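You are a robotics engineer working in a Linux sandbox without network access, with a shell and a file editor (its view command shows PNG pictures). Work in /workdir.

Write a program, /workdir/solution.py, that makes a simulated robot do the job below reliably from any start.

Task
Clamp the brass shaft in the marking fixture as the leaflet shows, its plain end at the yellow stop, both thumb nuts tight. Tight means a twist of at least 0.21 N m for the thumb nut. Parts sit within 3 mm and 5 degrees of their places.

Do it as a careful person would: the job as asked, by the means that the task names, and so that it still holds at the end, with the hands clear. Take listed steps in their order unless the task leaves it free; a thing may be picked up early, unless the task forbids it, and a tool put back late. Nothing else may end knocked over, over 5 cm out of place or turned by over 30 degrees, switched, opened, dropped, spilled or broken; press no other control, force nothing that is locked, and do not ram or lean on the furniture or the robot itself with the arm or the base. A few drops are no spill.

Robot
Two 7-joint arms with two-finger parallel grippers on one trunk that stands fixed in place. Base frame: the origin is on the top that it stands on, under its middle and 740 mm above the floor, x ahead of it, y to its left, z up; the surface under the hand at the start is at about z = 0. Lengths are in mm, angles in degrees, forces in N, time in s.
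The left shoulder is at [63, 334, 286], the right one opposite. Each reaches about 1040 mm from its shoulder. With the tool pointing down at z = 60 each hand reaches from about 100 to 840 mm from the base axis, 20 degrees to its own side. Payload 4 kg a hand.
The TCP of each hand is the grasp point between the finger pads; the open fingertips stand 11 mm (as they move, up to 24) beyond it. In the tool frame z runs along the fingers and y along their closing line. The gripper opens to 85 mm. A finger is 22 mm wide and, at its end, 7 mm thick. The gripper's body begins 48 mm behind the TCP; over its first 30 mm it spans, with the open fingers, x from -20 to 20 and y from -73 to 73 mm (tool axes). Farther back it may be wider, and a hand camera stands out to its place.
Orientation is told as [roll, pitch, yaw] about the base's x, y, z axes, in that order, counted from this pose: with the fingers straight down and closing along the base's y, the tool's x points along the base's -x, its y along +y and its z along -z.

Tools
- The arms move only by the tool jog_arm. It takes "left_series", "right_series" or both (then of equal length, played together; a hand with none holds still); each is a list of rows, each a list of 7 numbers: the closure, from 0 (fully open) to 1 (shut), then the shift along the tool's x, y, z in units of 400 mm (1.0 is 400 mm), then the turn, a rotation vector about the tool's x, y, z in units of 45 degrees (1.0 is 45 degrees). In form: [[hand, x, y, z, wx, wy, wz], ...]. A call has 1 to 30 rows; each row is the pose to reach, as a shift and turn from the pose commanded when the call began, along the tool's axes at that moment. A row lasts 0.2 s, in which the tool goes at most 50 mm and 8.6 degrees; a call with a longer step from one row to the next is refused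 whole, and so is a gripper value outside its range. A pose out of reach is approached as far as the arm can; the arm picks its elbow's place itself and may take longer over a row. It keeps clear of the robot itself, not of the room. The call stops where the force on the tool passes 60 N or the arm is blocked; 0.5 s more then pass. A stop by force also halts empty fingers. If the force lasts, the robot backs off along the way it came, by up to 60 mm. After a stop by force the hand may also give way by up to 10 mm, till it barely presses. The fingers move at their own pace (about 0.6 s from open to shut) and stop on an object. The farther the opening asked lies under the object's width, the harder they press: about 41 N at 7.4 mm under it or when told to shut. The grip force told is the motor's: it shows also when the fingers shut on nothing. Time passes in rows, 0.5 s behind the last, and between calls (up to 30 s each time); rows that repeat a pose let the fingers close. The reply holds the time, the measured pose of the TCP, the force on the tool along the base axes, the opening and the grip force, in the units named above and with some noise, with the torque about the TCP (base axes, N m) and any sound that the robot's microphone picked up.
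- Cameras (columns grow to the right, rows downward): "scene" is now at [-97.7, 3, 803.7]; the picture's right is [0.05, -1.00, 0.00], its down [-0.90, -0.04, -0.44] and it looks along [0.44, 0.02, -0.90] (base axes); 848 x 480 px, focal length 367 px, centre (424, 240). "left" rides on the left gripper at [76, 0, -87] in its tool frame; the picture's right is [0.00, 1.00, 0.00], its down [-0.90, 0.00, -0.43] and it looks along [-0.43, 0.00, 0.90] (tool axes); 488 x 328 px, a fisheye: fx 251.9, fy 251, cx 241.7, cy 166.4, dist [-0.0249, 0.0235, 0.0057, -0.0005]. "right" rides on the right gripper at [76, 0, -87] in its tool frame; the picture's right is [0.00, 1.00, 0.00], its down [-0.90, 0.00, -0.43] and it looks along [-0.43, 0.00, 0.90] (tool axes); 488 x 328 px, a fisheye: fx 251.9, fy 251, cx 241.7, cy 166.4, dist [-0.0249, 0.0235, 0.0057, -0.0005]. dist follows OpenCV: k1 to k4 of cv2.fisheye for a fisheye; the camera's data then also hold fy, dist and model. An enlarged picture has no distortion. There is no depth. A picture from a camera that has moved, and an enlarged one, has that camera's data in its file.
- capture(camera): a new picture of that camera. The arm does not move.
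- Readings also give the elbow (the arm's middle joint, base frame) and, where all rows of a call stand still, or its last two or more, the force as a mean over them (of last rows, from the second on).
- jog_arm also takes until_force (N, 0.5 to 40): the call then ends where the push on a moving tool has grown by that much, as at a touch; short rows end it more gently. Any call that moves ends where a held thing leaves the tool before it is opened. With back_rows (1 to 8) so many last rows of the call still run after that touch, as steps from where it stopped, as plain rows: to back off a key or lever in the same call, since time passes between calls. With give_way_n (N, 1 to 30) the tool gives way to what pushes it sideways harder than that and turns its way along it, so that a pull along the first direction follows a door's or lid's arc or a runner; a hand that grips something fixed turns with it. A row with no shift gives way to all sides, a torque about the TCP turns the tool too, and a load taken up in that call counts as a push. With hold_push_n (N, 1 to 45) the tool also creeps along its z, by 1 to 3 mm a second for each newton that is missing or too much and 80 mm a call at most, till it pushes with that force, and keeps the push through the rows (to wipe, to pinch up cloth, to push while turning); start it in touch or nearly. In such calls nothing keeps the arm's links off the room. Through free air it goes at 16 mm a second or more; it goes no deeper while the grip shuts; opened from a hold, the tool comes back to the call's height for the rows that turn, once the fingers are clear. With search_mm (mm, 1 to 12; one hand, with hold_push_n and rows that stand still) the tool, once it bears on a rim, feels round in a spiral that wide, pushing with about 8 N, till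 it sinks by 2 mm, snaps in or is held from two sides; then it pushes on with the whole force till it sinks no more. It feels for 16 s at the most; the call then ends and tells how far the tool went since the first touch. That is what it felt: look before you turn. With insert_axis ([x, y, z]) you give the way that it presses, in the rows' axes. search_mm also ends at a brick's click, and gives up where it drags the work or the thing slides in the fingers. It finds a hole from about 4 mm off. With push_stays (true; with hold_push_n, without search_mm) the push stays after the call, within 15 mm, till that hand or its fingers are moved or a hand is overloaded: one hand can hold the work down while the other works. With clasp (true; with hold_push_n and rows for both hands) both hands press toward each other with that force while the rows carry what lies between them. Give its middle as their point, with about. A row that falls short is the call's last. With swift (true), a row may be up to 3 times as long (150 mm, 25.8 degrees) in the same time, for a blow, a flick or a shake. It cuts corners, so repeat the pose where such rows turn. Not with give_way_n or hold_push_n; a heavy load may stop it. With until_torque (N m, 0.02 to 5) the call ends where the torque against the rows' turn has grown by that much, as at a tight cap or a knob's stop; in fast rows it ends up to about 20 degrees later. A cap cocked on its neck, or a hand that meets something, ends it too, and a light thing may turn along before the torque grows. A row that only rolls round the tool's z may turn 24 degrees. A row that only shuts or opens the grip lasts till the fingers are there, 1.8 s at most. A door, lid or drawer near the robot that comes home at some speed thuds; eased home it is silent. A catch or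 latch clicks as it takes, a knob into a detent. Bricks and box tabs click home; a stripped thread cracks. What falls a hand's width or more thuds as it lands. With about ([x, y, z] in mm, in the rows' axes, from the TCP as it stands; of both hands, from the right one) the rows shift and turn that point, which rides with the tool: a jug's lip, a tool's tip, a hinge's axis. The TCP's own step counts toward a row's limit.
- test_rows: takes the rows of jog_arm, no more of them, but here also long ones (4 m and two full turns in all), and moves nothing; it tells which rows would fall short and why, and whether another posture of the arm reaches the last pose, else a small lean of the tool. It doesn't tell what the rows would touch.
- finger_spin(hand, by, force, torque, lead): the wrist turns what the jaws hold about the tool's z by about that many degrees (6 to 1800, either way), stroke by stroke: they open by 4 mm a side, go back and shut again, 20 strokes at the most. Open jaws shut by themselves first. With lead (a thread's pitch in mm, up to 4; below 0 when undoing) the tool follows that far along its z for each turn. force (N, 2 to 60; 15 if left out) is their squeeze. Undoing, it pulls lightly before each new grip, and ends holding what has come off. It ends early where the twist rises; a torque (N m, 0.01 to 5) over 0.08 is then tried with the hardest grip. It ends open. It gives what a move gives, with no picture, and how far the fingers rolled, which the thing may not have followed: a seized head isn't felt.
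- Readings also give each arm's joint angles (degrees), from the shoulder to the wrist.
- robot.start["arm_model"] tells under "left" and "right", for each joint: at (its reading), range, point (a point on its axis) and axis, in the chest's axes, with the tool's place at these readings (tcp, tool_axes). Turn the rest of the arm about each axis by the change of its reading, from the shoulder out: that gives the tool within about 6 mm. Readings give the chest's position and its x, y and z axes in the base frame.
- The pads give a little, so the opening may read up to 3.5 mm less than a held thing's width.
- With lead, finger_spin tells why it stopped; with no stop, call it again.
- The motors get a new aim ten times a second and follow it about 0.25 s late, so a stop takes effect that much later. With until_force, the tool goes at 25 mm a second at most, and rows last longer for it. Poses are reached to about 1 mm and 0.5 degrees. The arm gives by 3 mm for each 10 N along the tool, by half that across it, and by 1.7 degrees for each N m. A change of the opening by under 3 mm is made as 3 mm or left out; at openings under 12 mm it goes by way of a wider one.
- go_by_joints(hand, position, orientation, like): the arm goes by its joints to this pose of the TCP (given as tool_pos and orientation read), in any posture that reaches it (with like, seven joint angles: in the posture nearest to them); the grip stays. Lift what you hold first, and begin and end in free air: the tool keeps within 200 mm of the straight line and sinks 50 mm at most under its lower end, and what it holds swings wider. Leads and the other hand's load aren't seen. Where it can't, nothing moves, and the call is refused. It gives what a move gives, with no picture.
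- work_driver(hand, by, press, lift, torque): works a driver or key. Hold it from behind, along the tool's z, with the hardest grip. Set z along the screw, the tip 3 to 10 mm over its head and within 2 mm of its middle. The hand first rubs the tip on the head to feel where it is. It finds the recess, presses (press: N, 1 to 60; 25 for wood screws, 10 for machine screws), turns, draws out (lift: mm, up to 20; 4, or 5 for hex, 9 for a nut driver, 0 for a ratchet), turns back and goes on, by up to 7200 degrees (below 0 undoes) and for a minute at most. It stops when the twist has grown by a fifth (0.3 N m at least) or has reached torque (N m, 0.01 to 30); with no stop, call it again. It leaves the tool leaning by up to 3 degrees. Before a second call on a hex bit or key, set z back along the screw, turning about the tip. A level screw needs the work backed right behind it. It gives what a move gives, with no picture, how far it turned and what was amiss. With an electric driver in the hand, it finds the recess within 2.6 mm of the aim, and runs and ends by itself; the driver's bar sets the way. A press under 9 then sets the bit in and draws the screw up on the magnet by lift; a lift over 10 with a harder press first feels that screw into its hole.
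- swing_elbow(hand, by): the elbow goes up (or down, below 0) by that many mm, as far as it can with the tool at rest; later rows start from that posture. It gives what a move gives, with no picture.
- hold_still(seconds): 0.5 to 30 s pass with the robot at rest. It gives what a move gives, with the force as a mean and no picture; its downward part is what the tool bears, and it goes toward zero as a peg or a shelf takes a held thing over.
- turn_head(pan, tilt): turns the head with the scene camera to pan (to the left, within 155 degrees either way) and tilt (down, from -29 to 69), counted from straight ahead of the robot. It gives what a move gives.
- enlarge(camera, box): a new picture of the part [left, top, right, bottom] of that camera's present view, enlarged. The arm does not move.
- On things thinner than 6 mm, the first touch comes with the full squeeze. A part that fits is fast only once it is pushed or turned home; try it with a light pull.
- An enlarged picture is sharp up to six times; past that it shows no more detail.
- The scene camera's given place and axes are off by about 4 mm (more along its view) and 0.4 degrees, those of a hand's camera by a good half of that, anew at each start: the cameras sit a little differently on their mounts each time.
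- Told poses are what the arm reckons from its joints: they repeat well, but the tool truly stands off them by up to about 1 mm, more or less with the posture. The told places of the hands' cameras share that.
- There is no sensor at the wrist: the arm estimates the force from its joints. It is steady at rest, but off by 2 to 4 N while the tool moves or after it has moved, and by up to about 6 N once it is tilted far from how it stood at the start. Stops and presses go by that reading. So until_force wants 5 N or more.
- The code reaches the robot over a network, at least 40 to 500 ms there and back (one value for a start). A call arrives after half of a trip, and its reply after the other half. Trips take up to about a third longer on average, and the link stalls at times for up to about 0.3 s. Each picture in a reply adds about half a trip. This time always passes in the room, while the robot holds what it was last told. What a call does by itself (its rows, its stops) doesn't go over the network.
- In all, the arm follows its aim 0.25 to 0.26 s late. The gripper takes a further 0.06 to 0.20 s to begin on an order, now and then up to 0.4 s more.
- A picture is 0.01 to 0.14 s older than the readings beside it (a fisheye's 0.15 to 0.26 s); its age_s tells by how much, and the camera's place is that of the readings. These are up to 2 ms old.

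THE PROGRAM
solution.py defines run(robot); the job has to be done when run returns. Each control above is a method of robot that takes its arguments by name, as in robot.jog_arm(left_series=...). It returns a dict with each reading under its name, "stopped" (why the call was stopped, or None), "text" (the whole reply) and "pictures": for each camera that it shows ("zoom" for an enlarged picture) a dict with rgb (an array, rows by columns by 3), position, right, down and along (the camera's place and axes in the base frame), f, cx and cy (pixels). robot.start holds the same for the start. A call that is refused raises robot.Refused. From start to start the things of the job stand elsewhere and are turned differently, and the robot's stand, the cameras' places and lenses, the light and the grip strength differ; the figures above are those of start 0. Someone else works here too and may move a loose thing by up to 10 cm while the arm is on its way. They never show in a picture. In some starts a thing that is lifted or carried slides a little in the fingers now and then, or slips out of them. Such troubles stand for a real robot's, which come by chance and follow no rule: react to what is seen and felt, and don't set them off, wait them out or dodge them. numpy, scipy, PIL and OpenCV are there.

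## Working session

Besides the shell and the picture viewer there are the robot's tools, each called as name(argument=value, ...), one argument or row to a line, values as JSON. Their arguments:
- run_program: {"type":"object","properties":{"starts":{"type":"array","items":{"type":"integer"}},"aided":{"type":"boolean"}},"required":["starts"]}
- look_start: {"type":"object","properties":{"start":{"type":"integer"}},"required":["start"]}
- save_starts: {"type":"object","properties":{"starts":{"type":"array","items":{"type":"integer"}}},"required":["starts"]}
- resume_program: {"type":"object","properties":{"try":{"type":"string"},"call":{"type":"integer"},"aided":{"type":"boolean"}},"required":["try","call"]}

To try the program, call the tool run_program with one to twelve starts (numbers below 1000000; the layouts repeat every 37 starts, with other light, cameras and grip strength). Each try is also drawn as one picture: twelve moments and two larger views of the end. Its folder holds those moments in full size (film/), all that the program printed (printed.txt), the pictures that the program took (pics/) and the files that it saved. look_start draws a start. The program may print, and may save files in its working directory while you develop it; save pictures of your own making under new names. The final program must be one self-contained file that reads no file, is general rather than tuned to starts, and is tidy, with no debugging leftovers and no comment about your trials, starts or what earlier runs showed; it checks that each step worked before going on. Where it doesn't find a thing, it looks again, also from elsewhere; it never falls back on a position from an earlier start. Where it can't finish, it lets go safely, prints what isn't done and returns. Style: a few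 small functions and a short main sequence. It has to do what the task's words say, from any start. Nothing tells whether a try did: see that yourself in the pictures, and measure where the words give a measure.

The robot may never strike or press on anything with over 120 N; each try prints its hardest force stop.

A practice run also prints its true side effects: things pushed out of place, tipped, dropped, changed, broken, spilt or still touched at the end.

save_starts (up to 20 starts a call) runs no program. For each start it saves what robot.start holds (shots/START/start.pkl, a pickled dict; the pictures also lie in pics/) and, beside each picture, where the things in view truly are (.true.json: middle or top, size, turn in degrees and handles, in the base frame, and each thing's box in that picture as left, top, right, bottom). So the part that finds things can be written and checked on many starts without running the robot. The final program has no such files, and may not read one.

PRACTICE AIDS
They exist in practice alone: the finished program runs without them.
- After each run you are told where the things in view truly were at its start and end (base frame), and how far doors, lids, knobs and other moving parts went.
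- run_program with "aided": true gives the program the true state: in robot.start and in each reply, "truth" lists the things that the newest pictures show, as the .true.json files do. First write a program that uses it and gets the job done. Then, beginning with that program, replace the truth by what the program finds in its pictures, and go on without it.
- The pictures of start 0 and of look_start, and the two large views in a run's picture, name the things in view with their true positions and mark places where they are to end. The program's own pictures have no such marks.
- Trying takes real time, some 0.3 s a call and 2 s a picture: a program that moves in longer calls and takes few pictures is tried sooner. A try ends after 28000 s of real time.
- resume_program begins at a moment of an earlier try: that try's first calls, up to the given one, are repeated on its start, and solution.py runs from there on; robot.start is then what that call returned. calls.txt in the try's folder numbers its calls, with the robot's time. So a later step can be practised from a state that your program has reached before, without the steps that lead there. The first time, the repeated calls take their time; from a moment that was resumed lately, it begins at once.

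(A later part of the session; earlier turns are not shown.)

View /tmp/m1.png

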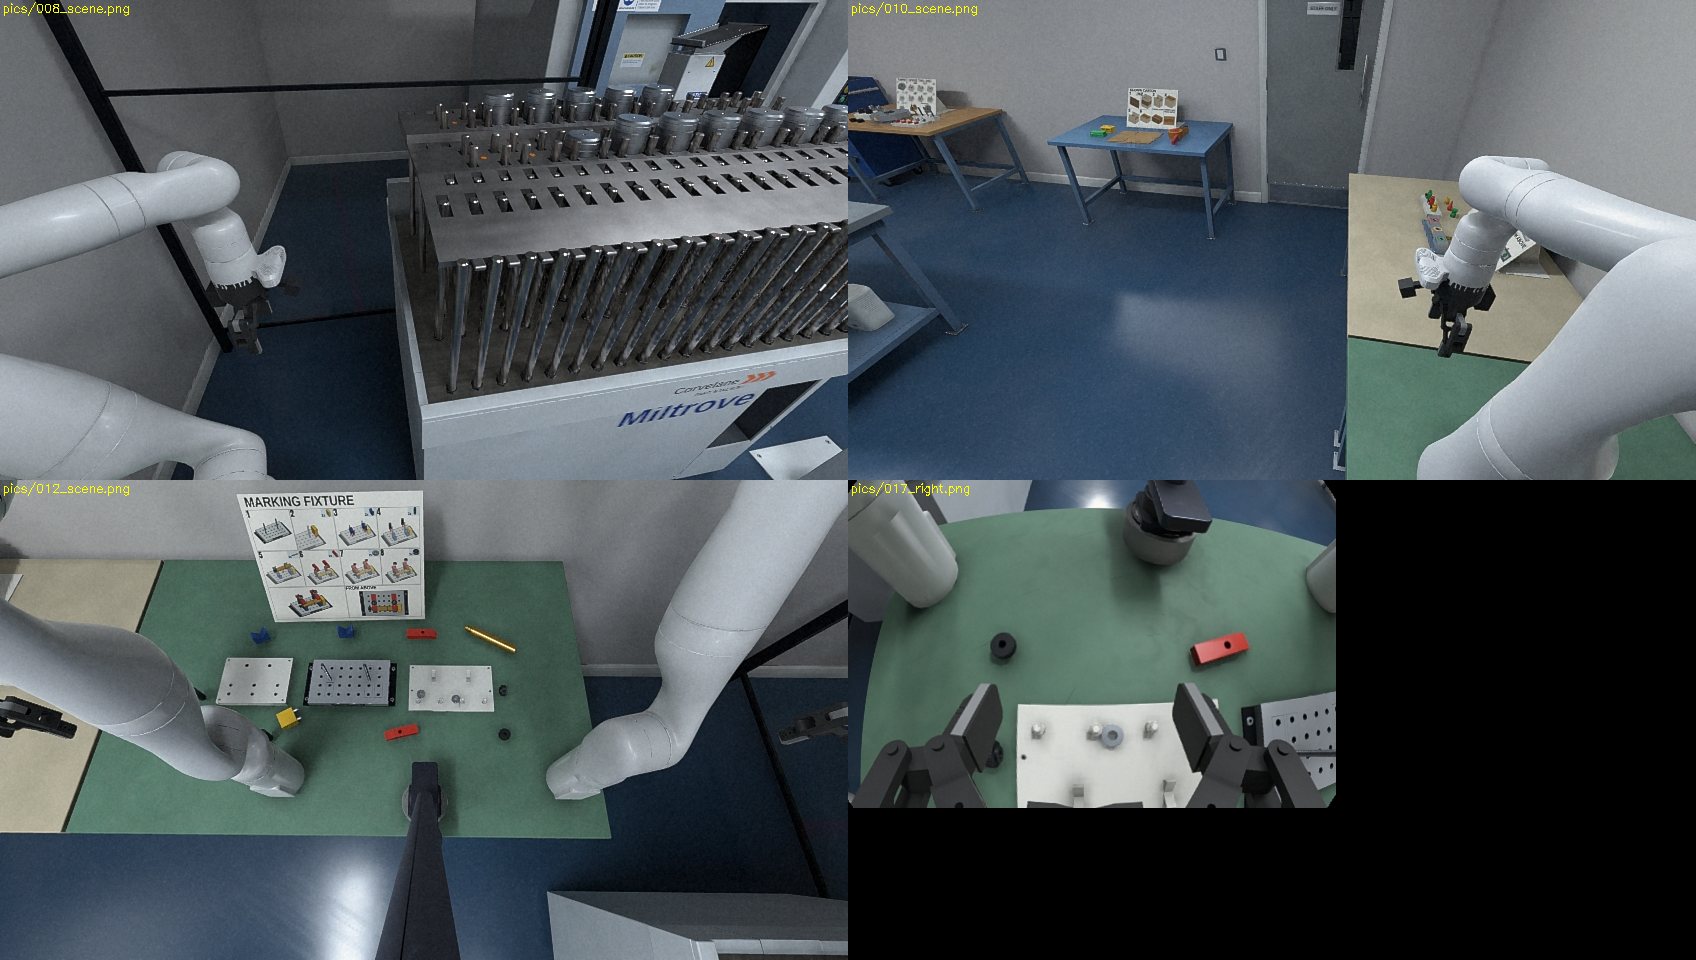

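```bash
cd /workdir; ls; ls src dev runs; wc -l src/*; cat src/a_geom.py src/b_shape.py
```

```text
__pycache__
dev
pics
runs
shots
solution.py
src
start0
dev:
base0.py
build.sh
cal1.py
cal2.py
dims.py
exp1.py
kin1.py
lib.py
lst.py
montage.py
truth.py

runs:
003_start3
004_start3
005_start3
006_start3
007_start3
008_start3
009_start27

src:
a_geom.py
b_shape.py
c_view.py
d_hand.py
e_arm.py
   64 src/a_geom.py
   98 src/b_shape.py
   68 src/c_view.py
   49 src/d_hand.py
  110 src/e_arm.py
  389 total
import functools
import itertools

import cv2
import numpy as np
from scipy.optimize import least_squares
from scipy.spatial import ConvexHull
from scipy.spatial.transform import Rotation

# ---------------------------------------------------------------- poses (4 x 4; mm, degrees)

X, Y, Z = np.eye(3)


def unit(v):
    return v / (np.linalg.norm(v, axis=-1, keepdims=True) + 1e-12)


def pose(at=(0, 0, 0), turn=(0, 0, 0)):
    """The pose with this origin and this rotation vector."""
    T = np.eye(4)
    T[:3, :3] = cv2.Rodrigues(np.radians(np.asarray(turn, float)))[0]
    T[:3, 3] = at
    return T


def frame(at, y, z):
    """The pose with this origin and z axis whose y axis is nearest to the given one."""
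    z = unit(np.asarray(z, float))
    x = unit(np.cross(y, z))
    T = pose(at)
    T[:3, :3] = np.column_stack([x, np.cross(z, x), z])
    return T


def inv(T):
    out = np.eye(4)
    out[:3, :3] = T[:3, :3].T
    out[:3, 3] = -T[:3, 3] @ T[:3, :3]
    return out


def apply(T, points):
    return np.asarray(points, float) @ T[:3, :3].T + T[:3, 3]


def turn_of(T):
    return Rotation.from_matrix(T[:3, :3]).as_rotvec(degrees=True)


def angle(a, b):
    return np.degrees(np.arccos(np.clip(unit(a) @ unit(b), -1, 1)))


def dist(a, b):
    return np.linalg.norm(np.subtract(a, b), axis=-1)


def steps(a, b, gap):
    """Evenly spread values or points between a and b, the ends left out."""
    n = max(1, round(float(np.linalg.norm(np.subtract(b, a))) / gap))
    return np.linspace(a, b, 2 * n + 1)[1::2]


# ---------------------------------------------------------------- shapes

class Shape:
    """A rigid thing as samples of its edges (to fit it to pictures) and as convex solids."""

    def __init__(self, gap=2.0):
        self.gap, self.solids, self.corners = gap, [], []
        self.edges = np.zeros((0, 13))      # middle of the rounding, tangent, both faces' normals, radius

    def edge(self, points, tangent, n1, n2, radius):
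        columns = [np.broadcast_to(c, points.shape) for c in (tangent, n1, n2)]
        self.edges = np.vstack([self.edges, np.column_stack([points, *columns, np.full(len(points), radius)])])

    def rounded(self, points, tangent, n1, n2, radius):
        inward = (n1 + n2) / (1 + np.sum(n1 * n2, axis=-1, keepdims=True))
        self.edge(points - radius * inward, tangent, n1, n2, radius)

    def solid(self, corners):
        self.corners.append(np.asarray(corners, float))
        self.solids.append(np.unique(ConvexHull(corners).equations.round(5), axis=0))
        return self

    def box(self, low, high):
        return self.solid(list(itertools.product(*zip(low, high))))

    def prism(self, outline, width, radius, pieces=None):
        """An outline (x, z; counter-clockwise) drawn out along y; pieces are its convex parts."""
        P = np.array([[x, 0, z] for x, z in outline], float)
        tangents = unit(np.roll(P, -1, 0) - P)
        normals = np.cross(Y, tangents)
        for i, p in enumerate(P):
            for side in (-Y, Y):
                along = steps(p, P[(i + 1) % len(P)], self.gap) + side * width / 2
                self.rounded(along, tangents[i], normals[i], side, radius)
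            if tangents[i] @ normals[i - 1] < -0.3:
                self.rounded(steps(p - Y * width / 2, p + Y * width / 2, self.gap), Y, normals[i - 1], normals[i], radius)
        for piece in pieces or [range(len(P))]:
            self.solid([P[i] + side * width / 2 for i in piece for side in (-Y, Y)])
        return self

    def circle(self, axis, radius):
        a = steps(0, 2 * np.pi, min(self.gap / radius, 0.5))
        u = unit(np.cross(axis, [0.3, 0.9, 0.1]))
        return np.outer(np.cos(a), u) + np.outer(np.sin(a), np.cross(axis, u))

    def rod(self, a, b, radius, bevel=(0.0, 0.0)):
        """A cylinder from a to b; an end whose bevel is None shows no rim."""
        a, b = np.array(a, float), np.array(b, float)
        axis = unit(b - a)
        out = self.circle(axis, radius)
        for end, normal, r in ((a, -axis, bevel[0]), (b, axis, bevel[1])):
            if r is not None:
                self.rounded(end + radius * out, np.cross(axis, out), normal, out, r)
        for side in (-1, 1):
            self.edge(steps(a, b, self.gap), side * axis, 0, 0, radius)
        out = out[np.linspace(0, len(out), 12, endpoint=False).astype(int)]
        return self.solid(np.vstack([a + radius * out, b + radius * out]))

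    def hole(self, at, normal, radius):
        out = self.circle(normal, radius)
        self.edge(np.asarray(at) + radius * out, np.cross(normal, out), normal, normal, 0)
        return self

    def outline(self, eye):
        """Points and tangents of the edges that face the eye, and which of them are silhouette."""
        mid, tangent, n1, n2 = (self.edges[:, i:i + 3] for i in (0, 3, 6, 9))
        radius, sight = self.edges[:, 12:], eye - mid
        f1, f2 = (np.sum(n * sight, axis=1) > 0 for n in (n1, n2))
        limb = ~n1.any(axis=1)
        side = unit(np.cross(tangent, sight))
        side[np.sum(side * (n1 + n2), axis=1) < 0] *= -1
        rim = limb | (f1 != f2)
        points = mid + radius * np.where(rim[:, None], side, unit(n1 + n2))
        keep = limb | f1 | f2
        keep[keep] = ~self.hides(points[keep], eye, 0.7)
        return points[keep], tangent[keep], rim[keep]

    def hides(self, points, eye, inset=0.0):
        """Which of the points lie behind this shape, seen from the eye."""
        hidden = np.zeros(len(points), bool)
        for planes in self.solids:
            start = points @ planes[:, :3].T + planes[:, 3] + inset
            rate = (eye - points) @ planes[:, :3].T
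            t = -start / np.where(np.abs(rate) < 1e-9, 1e-9, rate)
            enter = np.where(rate <= -1e-9, t, 0).max(axis=1, initial=0)
            hidden |= enter < np.where(rate > -1e-9, t, 1).min(axis=1, initial=1)
        return hidden

    def skin(self, gap):
        """Points along the edges and face diagonals of the solids."""
        points = []
        for corners in self.corners:
            pairs = {tuple(sorted(p)) for s in ConvexHull(corners).simplices for p in itertools.combinations(s, 2)}
            inner = np.vstack([steps(corners[a], corners[b], gap) for a, b in pairs])
            points += [corners, inner[np.unique(np.round(inner / gap), axis=0, return_index=True)[1]]]
        return np.vstack(points)
```

```bash
cd /workdir; cat src/c_view.py src/d_hand.py src/e_arm.py
```

```text
# ---------------------------------------------------------------- pictures and fitting

GAMMA = 2.2


class View:
    """An enlarged picture with its camera's pose; things is what is known to stand in the way."""

    def __init__(self, picture, mount=np.eye(4)):
        self.rgb = np.asarray(picture["rgb"], np.float32)
        self.f, self.centre = picture["f"], np.array([picture["cx"], picture["cy"]]) - 0.5
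        self.told = frame(picture["position"], picture["down"], picture["along"])
        self.T, self.things = self.told @ mount, []
        smooth = cv2.GaussianBlur((self.rgb / 255) ** GAMMA, (0, 0), 0.8)
        self.light = cv2.GaussianBlur(smooth.mean(axis=2), (0, 0), 2.5) ** 0.8 + 0.015
        self.gx, self.gy = (cv2.Sobel(smooth, -1, *d, scale=1 / 8) for d in ((1, 0), (0, 1)))

    def project(self, points, T=None):
        c = apply(inv(self.T if T is None else T), points)
        return c[..., :2] / np.maximum(c[..., 2:], 1.0) * self.f + self.centre

    def on_level(self, pixels, z):
        """Where the rays through these pixels meet the height z."""
        flat = (np.asarray(pixels, float) - self.centre) / self.f
        rays = flat @ self.T[:3, :2].T + self.T[:3, 2]
        return self.T[:3, 3] + rays * ((z - self.T[2, 3]) / np.minimum(rays[..., 2:], -1e-3))

    def shows(self, points, margin=3):
        """Which of the points are in the picture and not behind a known thing."""
        u = self.project(points)
        seen = ((u > margin) & (u < np.array(self.rgb.shape[1::-1]) - margin)).all(axis=1)
        for shape, T in self.things:
            seen[seen] = ~shape.hides(apply(inv(T), points[seen]), apply(inv(T), self.T[:3, 3]), -0.7)
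        return seen

    def expect(self, shape, T):
        """The shape's visible edge points, their pixels, the edges' normals there and their weights."""
        points, tangents, rim = shape.outline(apply(inv(T), self.T[:3, 3]))
        seen = self.shows(apply(T, points))
        points, tangents = points[seen], tangents[seen]
        u = self.project(apply(T, points))
        along = unit(self.project(apply(T, points + 0.1 * tangents)) - u)
        return points, u, along[:, ::-1] * [1, -1], np.where(rim[seen], 1.0, 0.6)

    def edginess(self, pixels, normals):
        """The slope across these normals at the pixels (n x m x 2), and from 0 to 1 how clear an edge it is."""
        gx, gy, light = (cv2.remap(g, pixels.astype(np.float32), None, cv2.INTER_LINEAR)
                         for g in (self.gx, self.gy, self.light))
        nx, ny = normals.astype(np.float32).T[:, :, None, None]
        across = np.linalg.norm(gx * nx + gy * ny, axis=2)
        along = np.linalg.norm(gx * ny - gy * nx, axis=2)
        strength = np.maximum(across - 0.7 * along, 0) / (light + 1e-3)
        return across, strength / (strength + 0.05)

    def match(self, shape, T, reach):
        """For each visible edge point, the picture's edge that lies within reach (pixels) of it."""
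        points, u, normals, weights = self.expect(shape, T)
        if not len(points):
            return points, u, normals, weights, weights
        s = np.arange(-np.ceil(reach) - 1, np.ceil(reach) + 1.1)
        slope, clear = self.edginess(u[:, None] + s[:, None] * normals[:, None], normals)
        peaks = clear[:, 1:-1] * (slope[:, 1:-1] >= slope[:, :-2]) * (slope[:, 1:-1] > slope[:, 2:])
        k = np.argmax(peaks ** 2 * np.exp(-(s[1:-1] / reach) ** 2), axis=1)
        before, best, after = (slope[np.arange(len(k)), k + i] for i in (0, 1, 2))
        shift = s[k + 1] + np.clip(0.5 * (after - before) / (2 * best - before - after + 1e-9), -0.5, 0.5)
        return points, u + shift[:, None] * normals, normals, weights, peaks[np.arange(len(k)), k]


# ---------------------------------------------------------------- the robot's shape

CAMERA = frame([76, 0, -87], [-0.903, 0, -0.429], [-0.429, 0, 0.903])      # in the tool frame
TRUNK = [((0, 0, 0), (0, 0, 30), 62), ((0, 0, 30), (-60, 0, 700), 45)]     # capsules


def fingertip(opening):
    """How far the fingertips stand beyond the TCP."""
    return np.sqrt(57.15 ** 2 - (opening / 2 - 4.7) ** 2) - 32.5


@functools.cache
def fingers(opening):
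    shape, y, z = Shape(), opening / 2, fingertip(opening)
    for s in (-1, 1):
        shape.box([-11, s * y, z - 37.5], [11, s * (y + 7), z])
        shape.box([-7.5, s * (y + 7), z - 42], [7.5, s * (y + 13.5), z - 7])
    return shape


@functools.cache
def palm(opening):
    """The hand from the fingers' joints up to the wrist."""
    shape, y, z = Shape(gap=20), opening / 2, fingertip(opening)
    knuckle = (y + 24, z - 53)
    links = [((y + 8, z - 45), knuckle, 14), (knuckle, (62, -72 - opening / 4), 14), ((y + 7, z - 60), (12.7, -80), 19)]
    for s, (a, b, half) in itertools.product((-1, 1), links):
        shape.solid([(x, s * (p[0] + dy), p[1] + dz) for p in (a, b) for x in (-half, half)
                     for dy, dz in ((-7.5, 0), (7.5, 0), (0, -7.5), (0, 7.5))])
    shape.solid([(x, s * dy, dz) for x in (-19, 19) for s in (-1, 1) for dy, dz in ((20, -48), (42, -84), (38, -104))])
    shape.solid([(x, dy, dz) for dy in (-13, 13) for x, dz in ((64, -95), (87, -85), (98, -107), (75, -118), (38, -126))])
    shape.box([-54, -13, -122], [-30, 13, -84]).box([33, -46, -171], [79, 46, -137])
    return shape.rod([0, 0, -200], [0, 0, -102], 38)


@functools.cache
def hand_skin(opening):
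    return fingers(opening).skin(5).astype(np.float32), palm(opening).skin(9).astype(np.float32)


def beads(capsules, count=7):
    """Capsules as rows of balls: x, y, z, radius."""
    return np.vstack([np.column_stack([np.linspace(a, b, count), np.full(count, r)]) for a, b, r in capsules])


def gap_between(balls, others):
    return (dist(balls[:, None, :3], others[:, :3]) - balls[:, None, 3] - others[:, 3]).min()


# ---------------------------------------------------------------- the arms

class Trouble(Exception):
    """A step did not go as planned."""


def between(A, B, count):
    turn = turn_of(inv(A) @ B)
    return [pose((B[:3, 3] - A[:3, 3]) * t) @ A @ pose(turn=turn * t) for t in np.arange(1, count + 1) / count]


def line(A, B, step=40.0, turn=8.0):
    """Poses from A (left out) straight to B, no farther apart than this."""
    size = max(dist(A[:3, 3], B[:3, 3]) / step, np.linalg.norm(turn_of(inv(A) @ B)) / turn)
    return between(A, B, max(1, int(np.ceil(size))))


def raised(T, by):
    return pose(Z * by) @ T


class Arm:
    """One arm: its model, its latest readings and its plain moves."""

    def __init__(self, robot, side):
        self.robot, self.side = robot, side
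        model, chest = robot.start["arm_model"][side], np.array(robot.start["chest position"])
        self.zero, self.range = np.array(model["at"]), np.array(model["range"])
        self.points, self.axes = np.array(model["point"]) + chest, unit(np.array(model["axis"]))
        self.tool = frame(model["tcp"] + chest, *np.array(model["tool_axes"])[1:])
        self.foot = self.points[0] * [1, 1, 0]
        self.mount, self.opening = np.eye(4), 85
        self.note(robot.start)

    def note(self, reply, aim=None):
        self.T = pose(reply[self.side + "_tool_pos"])
        self.T[:3, :3] = Rotation.from_euler("xyz", reply[self.side + "_orientation"], degrees=True).as_matrix() * [-1, 1, -1]
        self.aim = self.T if aim is None or reply["stopped"] else aim
        self.q, self.width = np.array(reply[self.side + "_joint angles"]), reply[self.side + "_grip_width"]
        self.force = np.array(reply[self.side + "_ft_force"])
        return reply

    def chain(self, q):
        """The tool's pose and the joints' points and axes at these angles."""
        turns = Rotation.from_rotvec(self.axes * (q - self.zero)[:, None], degrees=True).as_matrix()
        R, t, points, axes = np.eye(3), np.zeros(3), np.empty((7, 3)), np.empty((7, 3))
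        for i in range(7):
            points[i], axes[i] = R @ self.points[i] + t, R @ self.axes[i]
            R = R @ turns[i]
            t = points[i] - R @ self.points[i]
        T = np.eye(4)
        T[:3, :3], T[:3, 3] = R, t
        return T @ self.tool, points, axes

    def toward(self, q, goal, lift=0.0):
        """One least step of the joints to the goal, raising the elbow a little if asked; and the miss before it."""
        T, points, axes = self.chain(q)
        J = np.vstack([np.cross(axes, T[:3, 3] - points).T / 300, axes.T])
        miss = np.r_[(goal[:3, 3] - T[:3, 3]) / 300, cv2.Rodrigues(goal[:3, :3] @ T[:3, :3].T)[0][:, 0]]
        up = lift * np.r_[np.cross(axes[:3], points[3] - points[:3])[:, 2] / 300, np.zeros(4)]
        change = up + J.T @ np.linalg.solve(J @ J.T + 1e-4 * np.eye(6), miss - J @ up)
        return q + np.degrees(change), np.linalg.norm(miss) * 300

    def track(self, q, path):
        """The postures in which the arm would follow the path, or None if it can't."""
        postures = []
        for goal in path:
            before = q
            for _ in range(5):
                q, miss = self.toward(q, goal)
                if miss < 1.5:
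                    break
            spare = np.minimum(q - self.range[:, 0], self.range[:, 1] - q) - [4, 4, 4, 1, 4, 3, 6]
            if miss > 1.5 or np.abs(q - before).max() > 35 or spare.min() < 0 or q[3] < 18:
                return None
            postures.append(q)
        return postures

    def elbow_up(self, q):
        """The posture with the same tool pose and the elbow at its highest."""
        goal = self.chain(q)[0]
        for _ in range(25):
            q = self.toward(q, goal, 0.4)[0]
        return q

    def links(self, q):
        """Balls that fill the arm: its stand and upper arm, its forearm, its hand."""
        T, p, _ = self.chain(q)
        return (beads([(self.foot, p[1], 48), (p[1], p[3], 50)]), beads([(p[3], p[5], 46)]),
                np.vstack([beads([(p[5], apply(T, [0, 0, -110]), 42)], 5), beads([(*apply(T, [[80, 0, -102], [56, 0, -154]]), 26)], 2)]))

    def rows(self, path):
        return [[1 - self.opening / 85, *(D[:3, 3] / 400).tolist(), *(turn_of(D) / 45).tolist()]
                for D in (inv(self.aim) @ T for T in path)]

    def jog(self, path, **options):
        """Follows the poses, one a row; gives why it was stopped, or None."""
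        while path:
            count = next((i for i, T in enumerate(path[:30]) if np.linalg.norm(turn_of(inv(self.aim) @ T)) > 175), 30)
            part, path = path[:count], path[count:]
            reply = self.note(self.robot.jog_arm(**{self.side + "_series": self.rows(part)}, **options), part[-1])
            if reply["stopped"]:
                return reply["stopped"]
        return None

    def set_opening(self, opening):
        self.opening = opening
        self.jog([self.aim])
```

```bash
cd /workdir; cat dev/build.sh dev/lib.py dev/montage.py dev/truth.py dev/lst.py dev/cal2.py dev/exp1.py
```

```text
#!/bin/bash
cd /workdir; cat src/[a-y]_*.py $1 > solution.py; python3 -m py_compile solution.py && wc -l solution.py
import glob,json,pickle,sys,time
exec(''.join(open(f).read() for f in sorted(glob.glob('/workdir/src/[a-y]_*.py'))))
np.set_printoptions(suppress=True,linewidth=200)
def draw(view,items,scale=1):
    im=cv2.resize(view.rgb[:,:,::-1].astype(np.uint8),None,fx=scale,fy=scale,interpolation=cv2.INTER_CUBIC)
    for sh,T in items:
        _,u,_,w=view.expect(sh,T)
        for p,ww in zip(u,w): cv2.circle(im,tuple(np.round(((p+.5)*scale-.5)*8).astype(int)),6,(255,0,255) if ww==1 else (255,255,0),-1,cv2.LINE_AA,3)
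    return im
def load(f):
    d=json.load(open(f+'.json')); d['rgb']=cv2.imread(f+'.png')[:,:,::-1]; return d
import sys,cv2,numpy as np
def montage(files,out,cols=2,scale=1.0,crop=None):
    ims=[]
    for f in files:
        im=cv2.imread(f) if isinstance(f,str) else f
        if crop: im=im[crop[1]:crop[3],crop[0]:crop[2]]
        im=cv2.resize(im,None,fx=scale,fy=scale,interpolation=cv2.INTER_CUBIC if scale>1 else cv2.INTER_AREA)
        if isinstance(f,str): cv2.putText(im,f[-34:],(2,12),0,0.4,(0,255,255),1)
        ims.append(im)
    h=max(i.shape[0] for i in ims); w=max(i.shape[1] for i in ims)
    rows=(len(ims)+cols-1)//cols
    M=np.zeros((rows*h,cols*w,3),np.uint8)
    for k,i in enumerate(ims): M[k//cols*h:k//cols*h+i.shape[0],k%cols*w:k%cols*w+i.shape[1]]=i
    cv2.imwrite(out,M)
if __name__=='__main__':
    montage(sys.argv[4:],sys.argv[1],int(sys.argv[2]),float(sys.argv[3]))
import json
def things(s):
    th={}
    for c in ('scene','left','right'):
        for t in json.load(open(f'/workdir/shots/{s%37}/pics/000_{c}.true.json'))['things']:
            th[(t['name'],tuple(t['centre']))]=t
    return [th[k] for k in sorted(th)]
import json,sys,pickle
for s in range(37):
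    things={}
    for c in ('scene','left','right'):
        for t in json.load(open(f'shots/{s}/pics/000_{c}.true.json'))['things']:
            things[(t['name'],tuple(t['centre']))]=t
    out=[]
    for k,t in sorted(things.items()):
        n=t['name'].split()[-1]
        c=t['centre']
        out.append(f"{n}({c[0]:.0f},{c[1]:.0f},{c[2]:.0f} y{t['yaw']:.0f}"+(f" T{t['tilt']}" if t['tilt']>0 else '')+")")
    print(s,len(things),' '.join(out))
from lib import *
import pickle
from montage import montage
from scipy.optimize import minimize
l1=pickle.load(open('/workdir/runs/007_start3/log.pkl','rb')); l2=pickle.load(open('/workdir/runs/008_start3/log.pkl','rb'))
views=[View(l[6]) for l in l1+l2 if l[0]=='plate']
def plate(r=4.2):
    s=Shape(1.5)
    for i in range(4):
        for j in range(7):
            if not(i==2 and j in(1,5)): s.hole([25*i-37.5,25*j-75,0],Z,r)
    return s
P=plate()
x=np.array([253.6,44.35,18,0,-.6,2.9,.7,0,-.18,.1])
for reach in (6,4,4,2,2):
    T=pose(x[:3],[0,0,x[3]])
    for v in views: v.T=v.told@pose(x[4:7],x[7:])
    M=[v.match(P,T,reach) for v in views]
    def res(x):
        T=pose(x[:3],[0,0,x[3]]); m=pose(x[4:7],x[7:])
        return np.concatenate([np.sum((v.project(apply(T,p),v.told@m)-u)*n,1)*e for v,(p,u,n,w,e) in zip(views,M)])
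    r=least_squares(res,x,loss='cauchy',f_scale=reach/2); x=r.x
print(x.round(2),np.median(abs(r.fun)))
TP=pose(x[:3],[0,0,x[3]]); m=pose(x[4:7],x[7:])
for v in views:
    v.T=v.told@m
    p,u,n,w,e=v.match(P,TP,3)
    r=least_squares(lambda d:np.sum((v.project(apply(pose(d[:3])@TP@pose(turn=d[3:]),p))-u)*n,1)*e,np.zeros(6),loss='cauchy',f_scale=.3)
    print(r.x.round(2),end=' ')
pickle.dump((TP,m),open('/tmp/cal3.pkl','wb'))
import time
np.set_printoptions(suppress=True,linewidth=200)
def down(at,yaw=0,lean=(0,0,0)): return pose(at,lean)@pose(turn=[0,0,yaw])@pose(turn=[0,180,0])
def joints(a,T,like=None):
    o=Rotation.from_matrix(T[:3,:3]*[-1,1,-1]).as_euler('xyz',degrees=True)
    r=a.note(a.robot.go_by_joints(hand=a.side,position=T[:3,3].tolist(),orientation=o.tolist(),**({'like':like} if like else {})))
    print('joints',r['clock'],a.q)
def run(robot):
    L,R=Arm(robot,'left'),Arm(robot,'right')
    L.jog(line(L.T,raised(L.T,340-L.T[2,3]))); R.jog(line(R.T,raised(R.T,340-R.T[2,3])))
    joints(L,down([60,570,330]),[-90,0,0,110,0,70,-90]); joints(R,down([60,-570,330]),[-90,0,0,110,0,70,90])
    for pan,tilt in ((-100,35),(100,35),(0,69)):
        r=robot.turn_head(pan=pan,tilt=tilt); print(r['clock'],list(r['pictures']))
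        if not r['pictures']: robot.capture(camera='scene')
    def test(a,path,tag):
        r=robot.test_rows(**{a.side+'_series':a.rows(path)}); print(tag,r['text'][:230])
    joints(R,down([250,-200,200],-90),[30,0,0,110,0,70,0])
    robot.enlarge(camera='right',box=[0,0,488,328])
    R.jog(line(R.aim,down([250,-100,150],0)@pose(turn=[0,45,0])));  robot.capture(camera='right')
    R.jog(line(R.aim,down([250,-200,200],-90)))
    # approach the trunk
    test(R,[down([200,0,200],-90),down([200,0,40],-90)]+[down([x,0,40],-90) for x in range(170,40,-10)],'trunk knuckle first')
    test(R,[down([200,0,200],-180),down([200,0,40],-180)]+[down([x,0,40],-180) for x in range(170,40,-10)],'trunk side')
    test(R,[down([200,0,200],0),down([200,0,40],0)]+[down([x,0,40],0) for x in range(200,70,-10)],'trunk camera first')
    test(R,[down([250,-330,200],-180,[0,40,0]),down([250,-330,30],-180,[0,40,0])]+[down([x,-330,30],-180,[0,40,0]) for x in range(200,80,-10)],'own base, camera out')
    test(R,[down([250,-330,200],-90,[0,40,0]),down([250,-330,30],-90,[0,40,0])]+[down([x,-330,30],-90,[0,40,0]) for x in range(200,80,-10)],'own base, camera side')
    test(R,[down([250,100,200],-180),down([230,250,30],-180)]+[down([x,270,30],-180) for x in range(200,80,-10)],'other base')
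    # long turn in one call
    for tag,wrap in (('wrapped',True),('unwrapped',False)):
        R.jog(line(R.aim,down([300,-100,200],-10)))
        rows=[[0,0,0,0,0,0,((w+180)%360-180 if wrap else w)/45] for w in range(20,260,20)]
        try:
            t=R.note(robot.jog_arm(right_series=rows)); print(tag,t['stopped'],t['clock'],t['right_orientation'],R.q)
            t=R.note(robot.jog_arm(right_series=[[0,0,0,0,0,0,-w/45] for w in range(20,140,20)]))
        except robot.Refused as e: print(tag,'refused',e)
    print('elbow',R.q,R.elbow_up(R.q).round(1),R.chain(R.q)[1][3],R.chain(R.elbow_up(R.q))[1][3])
    c=robot.hold_still(seconds=.5)['clock']
    r=R.note(robot.swing_elbow(hand='right',by=300)); print(r['clock']-c,R.q,r['stopped'],r['right_elbow'])
    for goal in (down([300,-50,120],-90),down([250,-20,90],-130),down([280,-60,80],-100)):
        R.jog(line(R.aim,goal))
        for i in range(5):
            D=goal@inv(R.T); print((goal[:3,3]-R.T[:3,3]).round(1),turn_of(D).round(2),end=' | ')
            R.jog([R.aim] if i==0 else [D@R.aim])
        print()
    R.jog(line(R.aim,down([280,-60,200],-100)))
```

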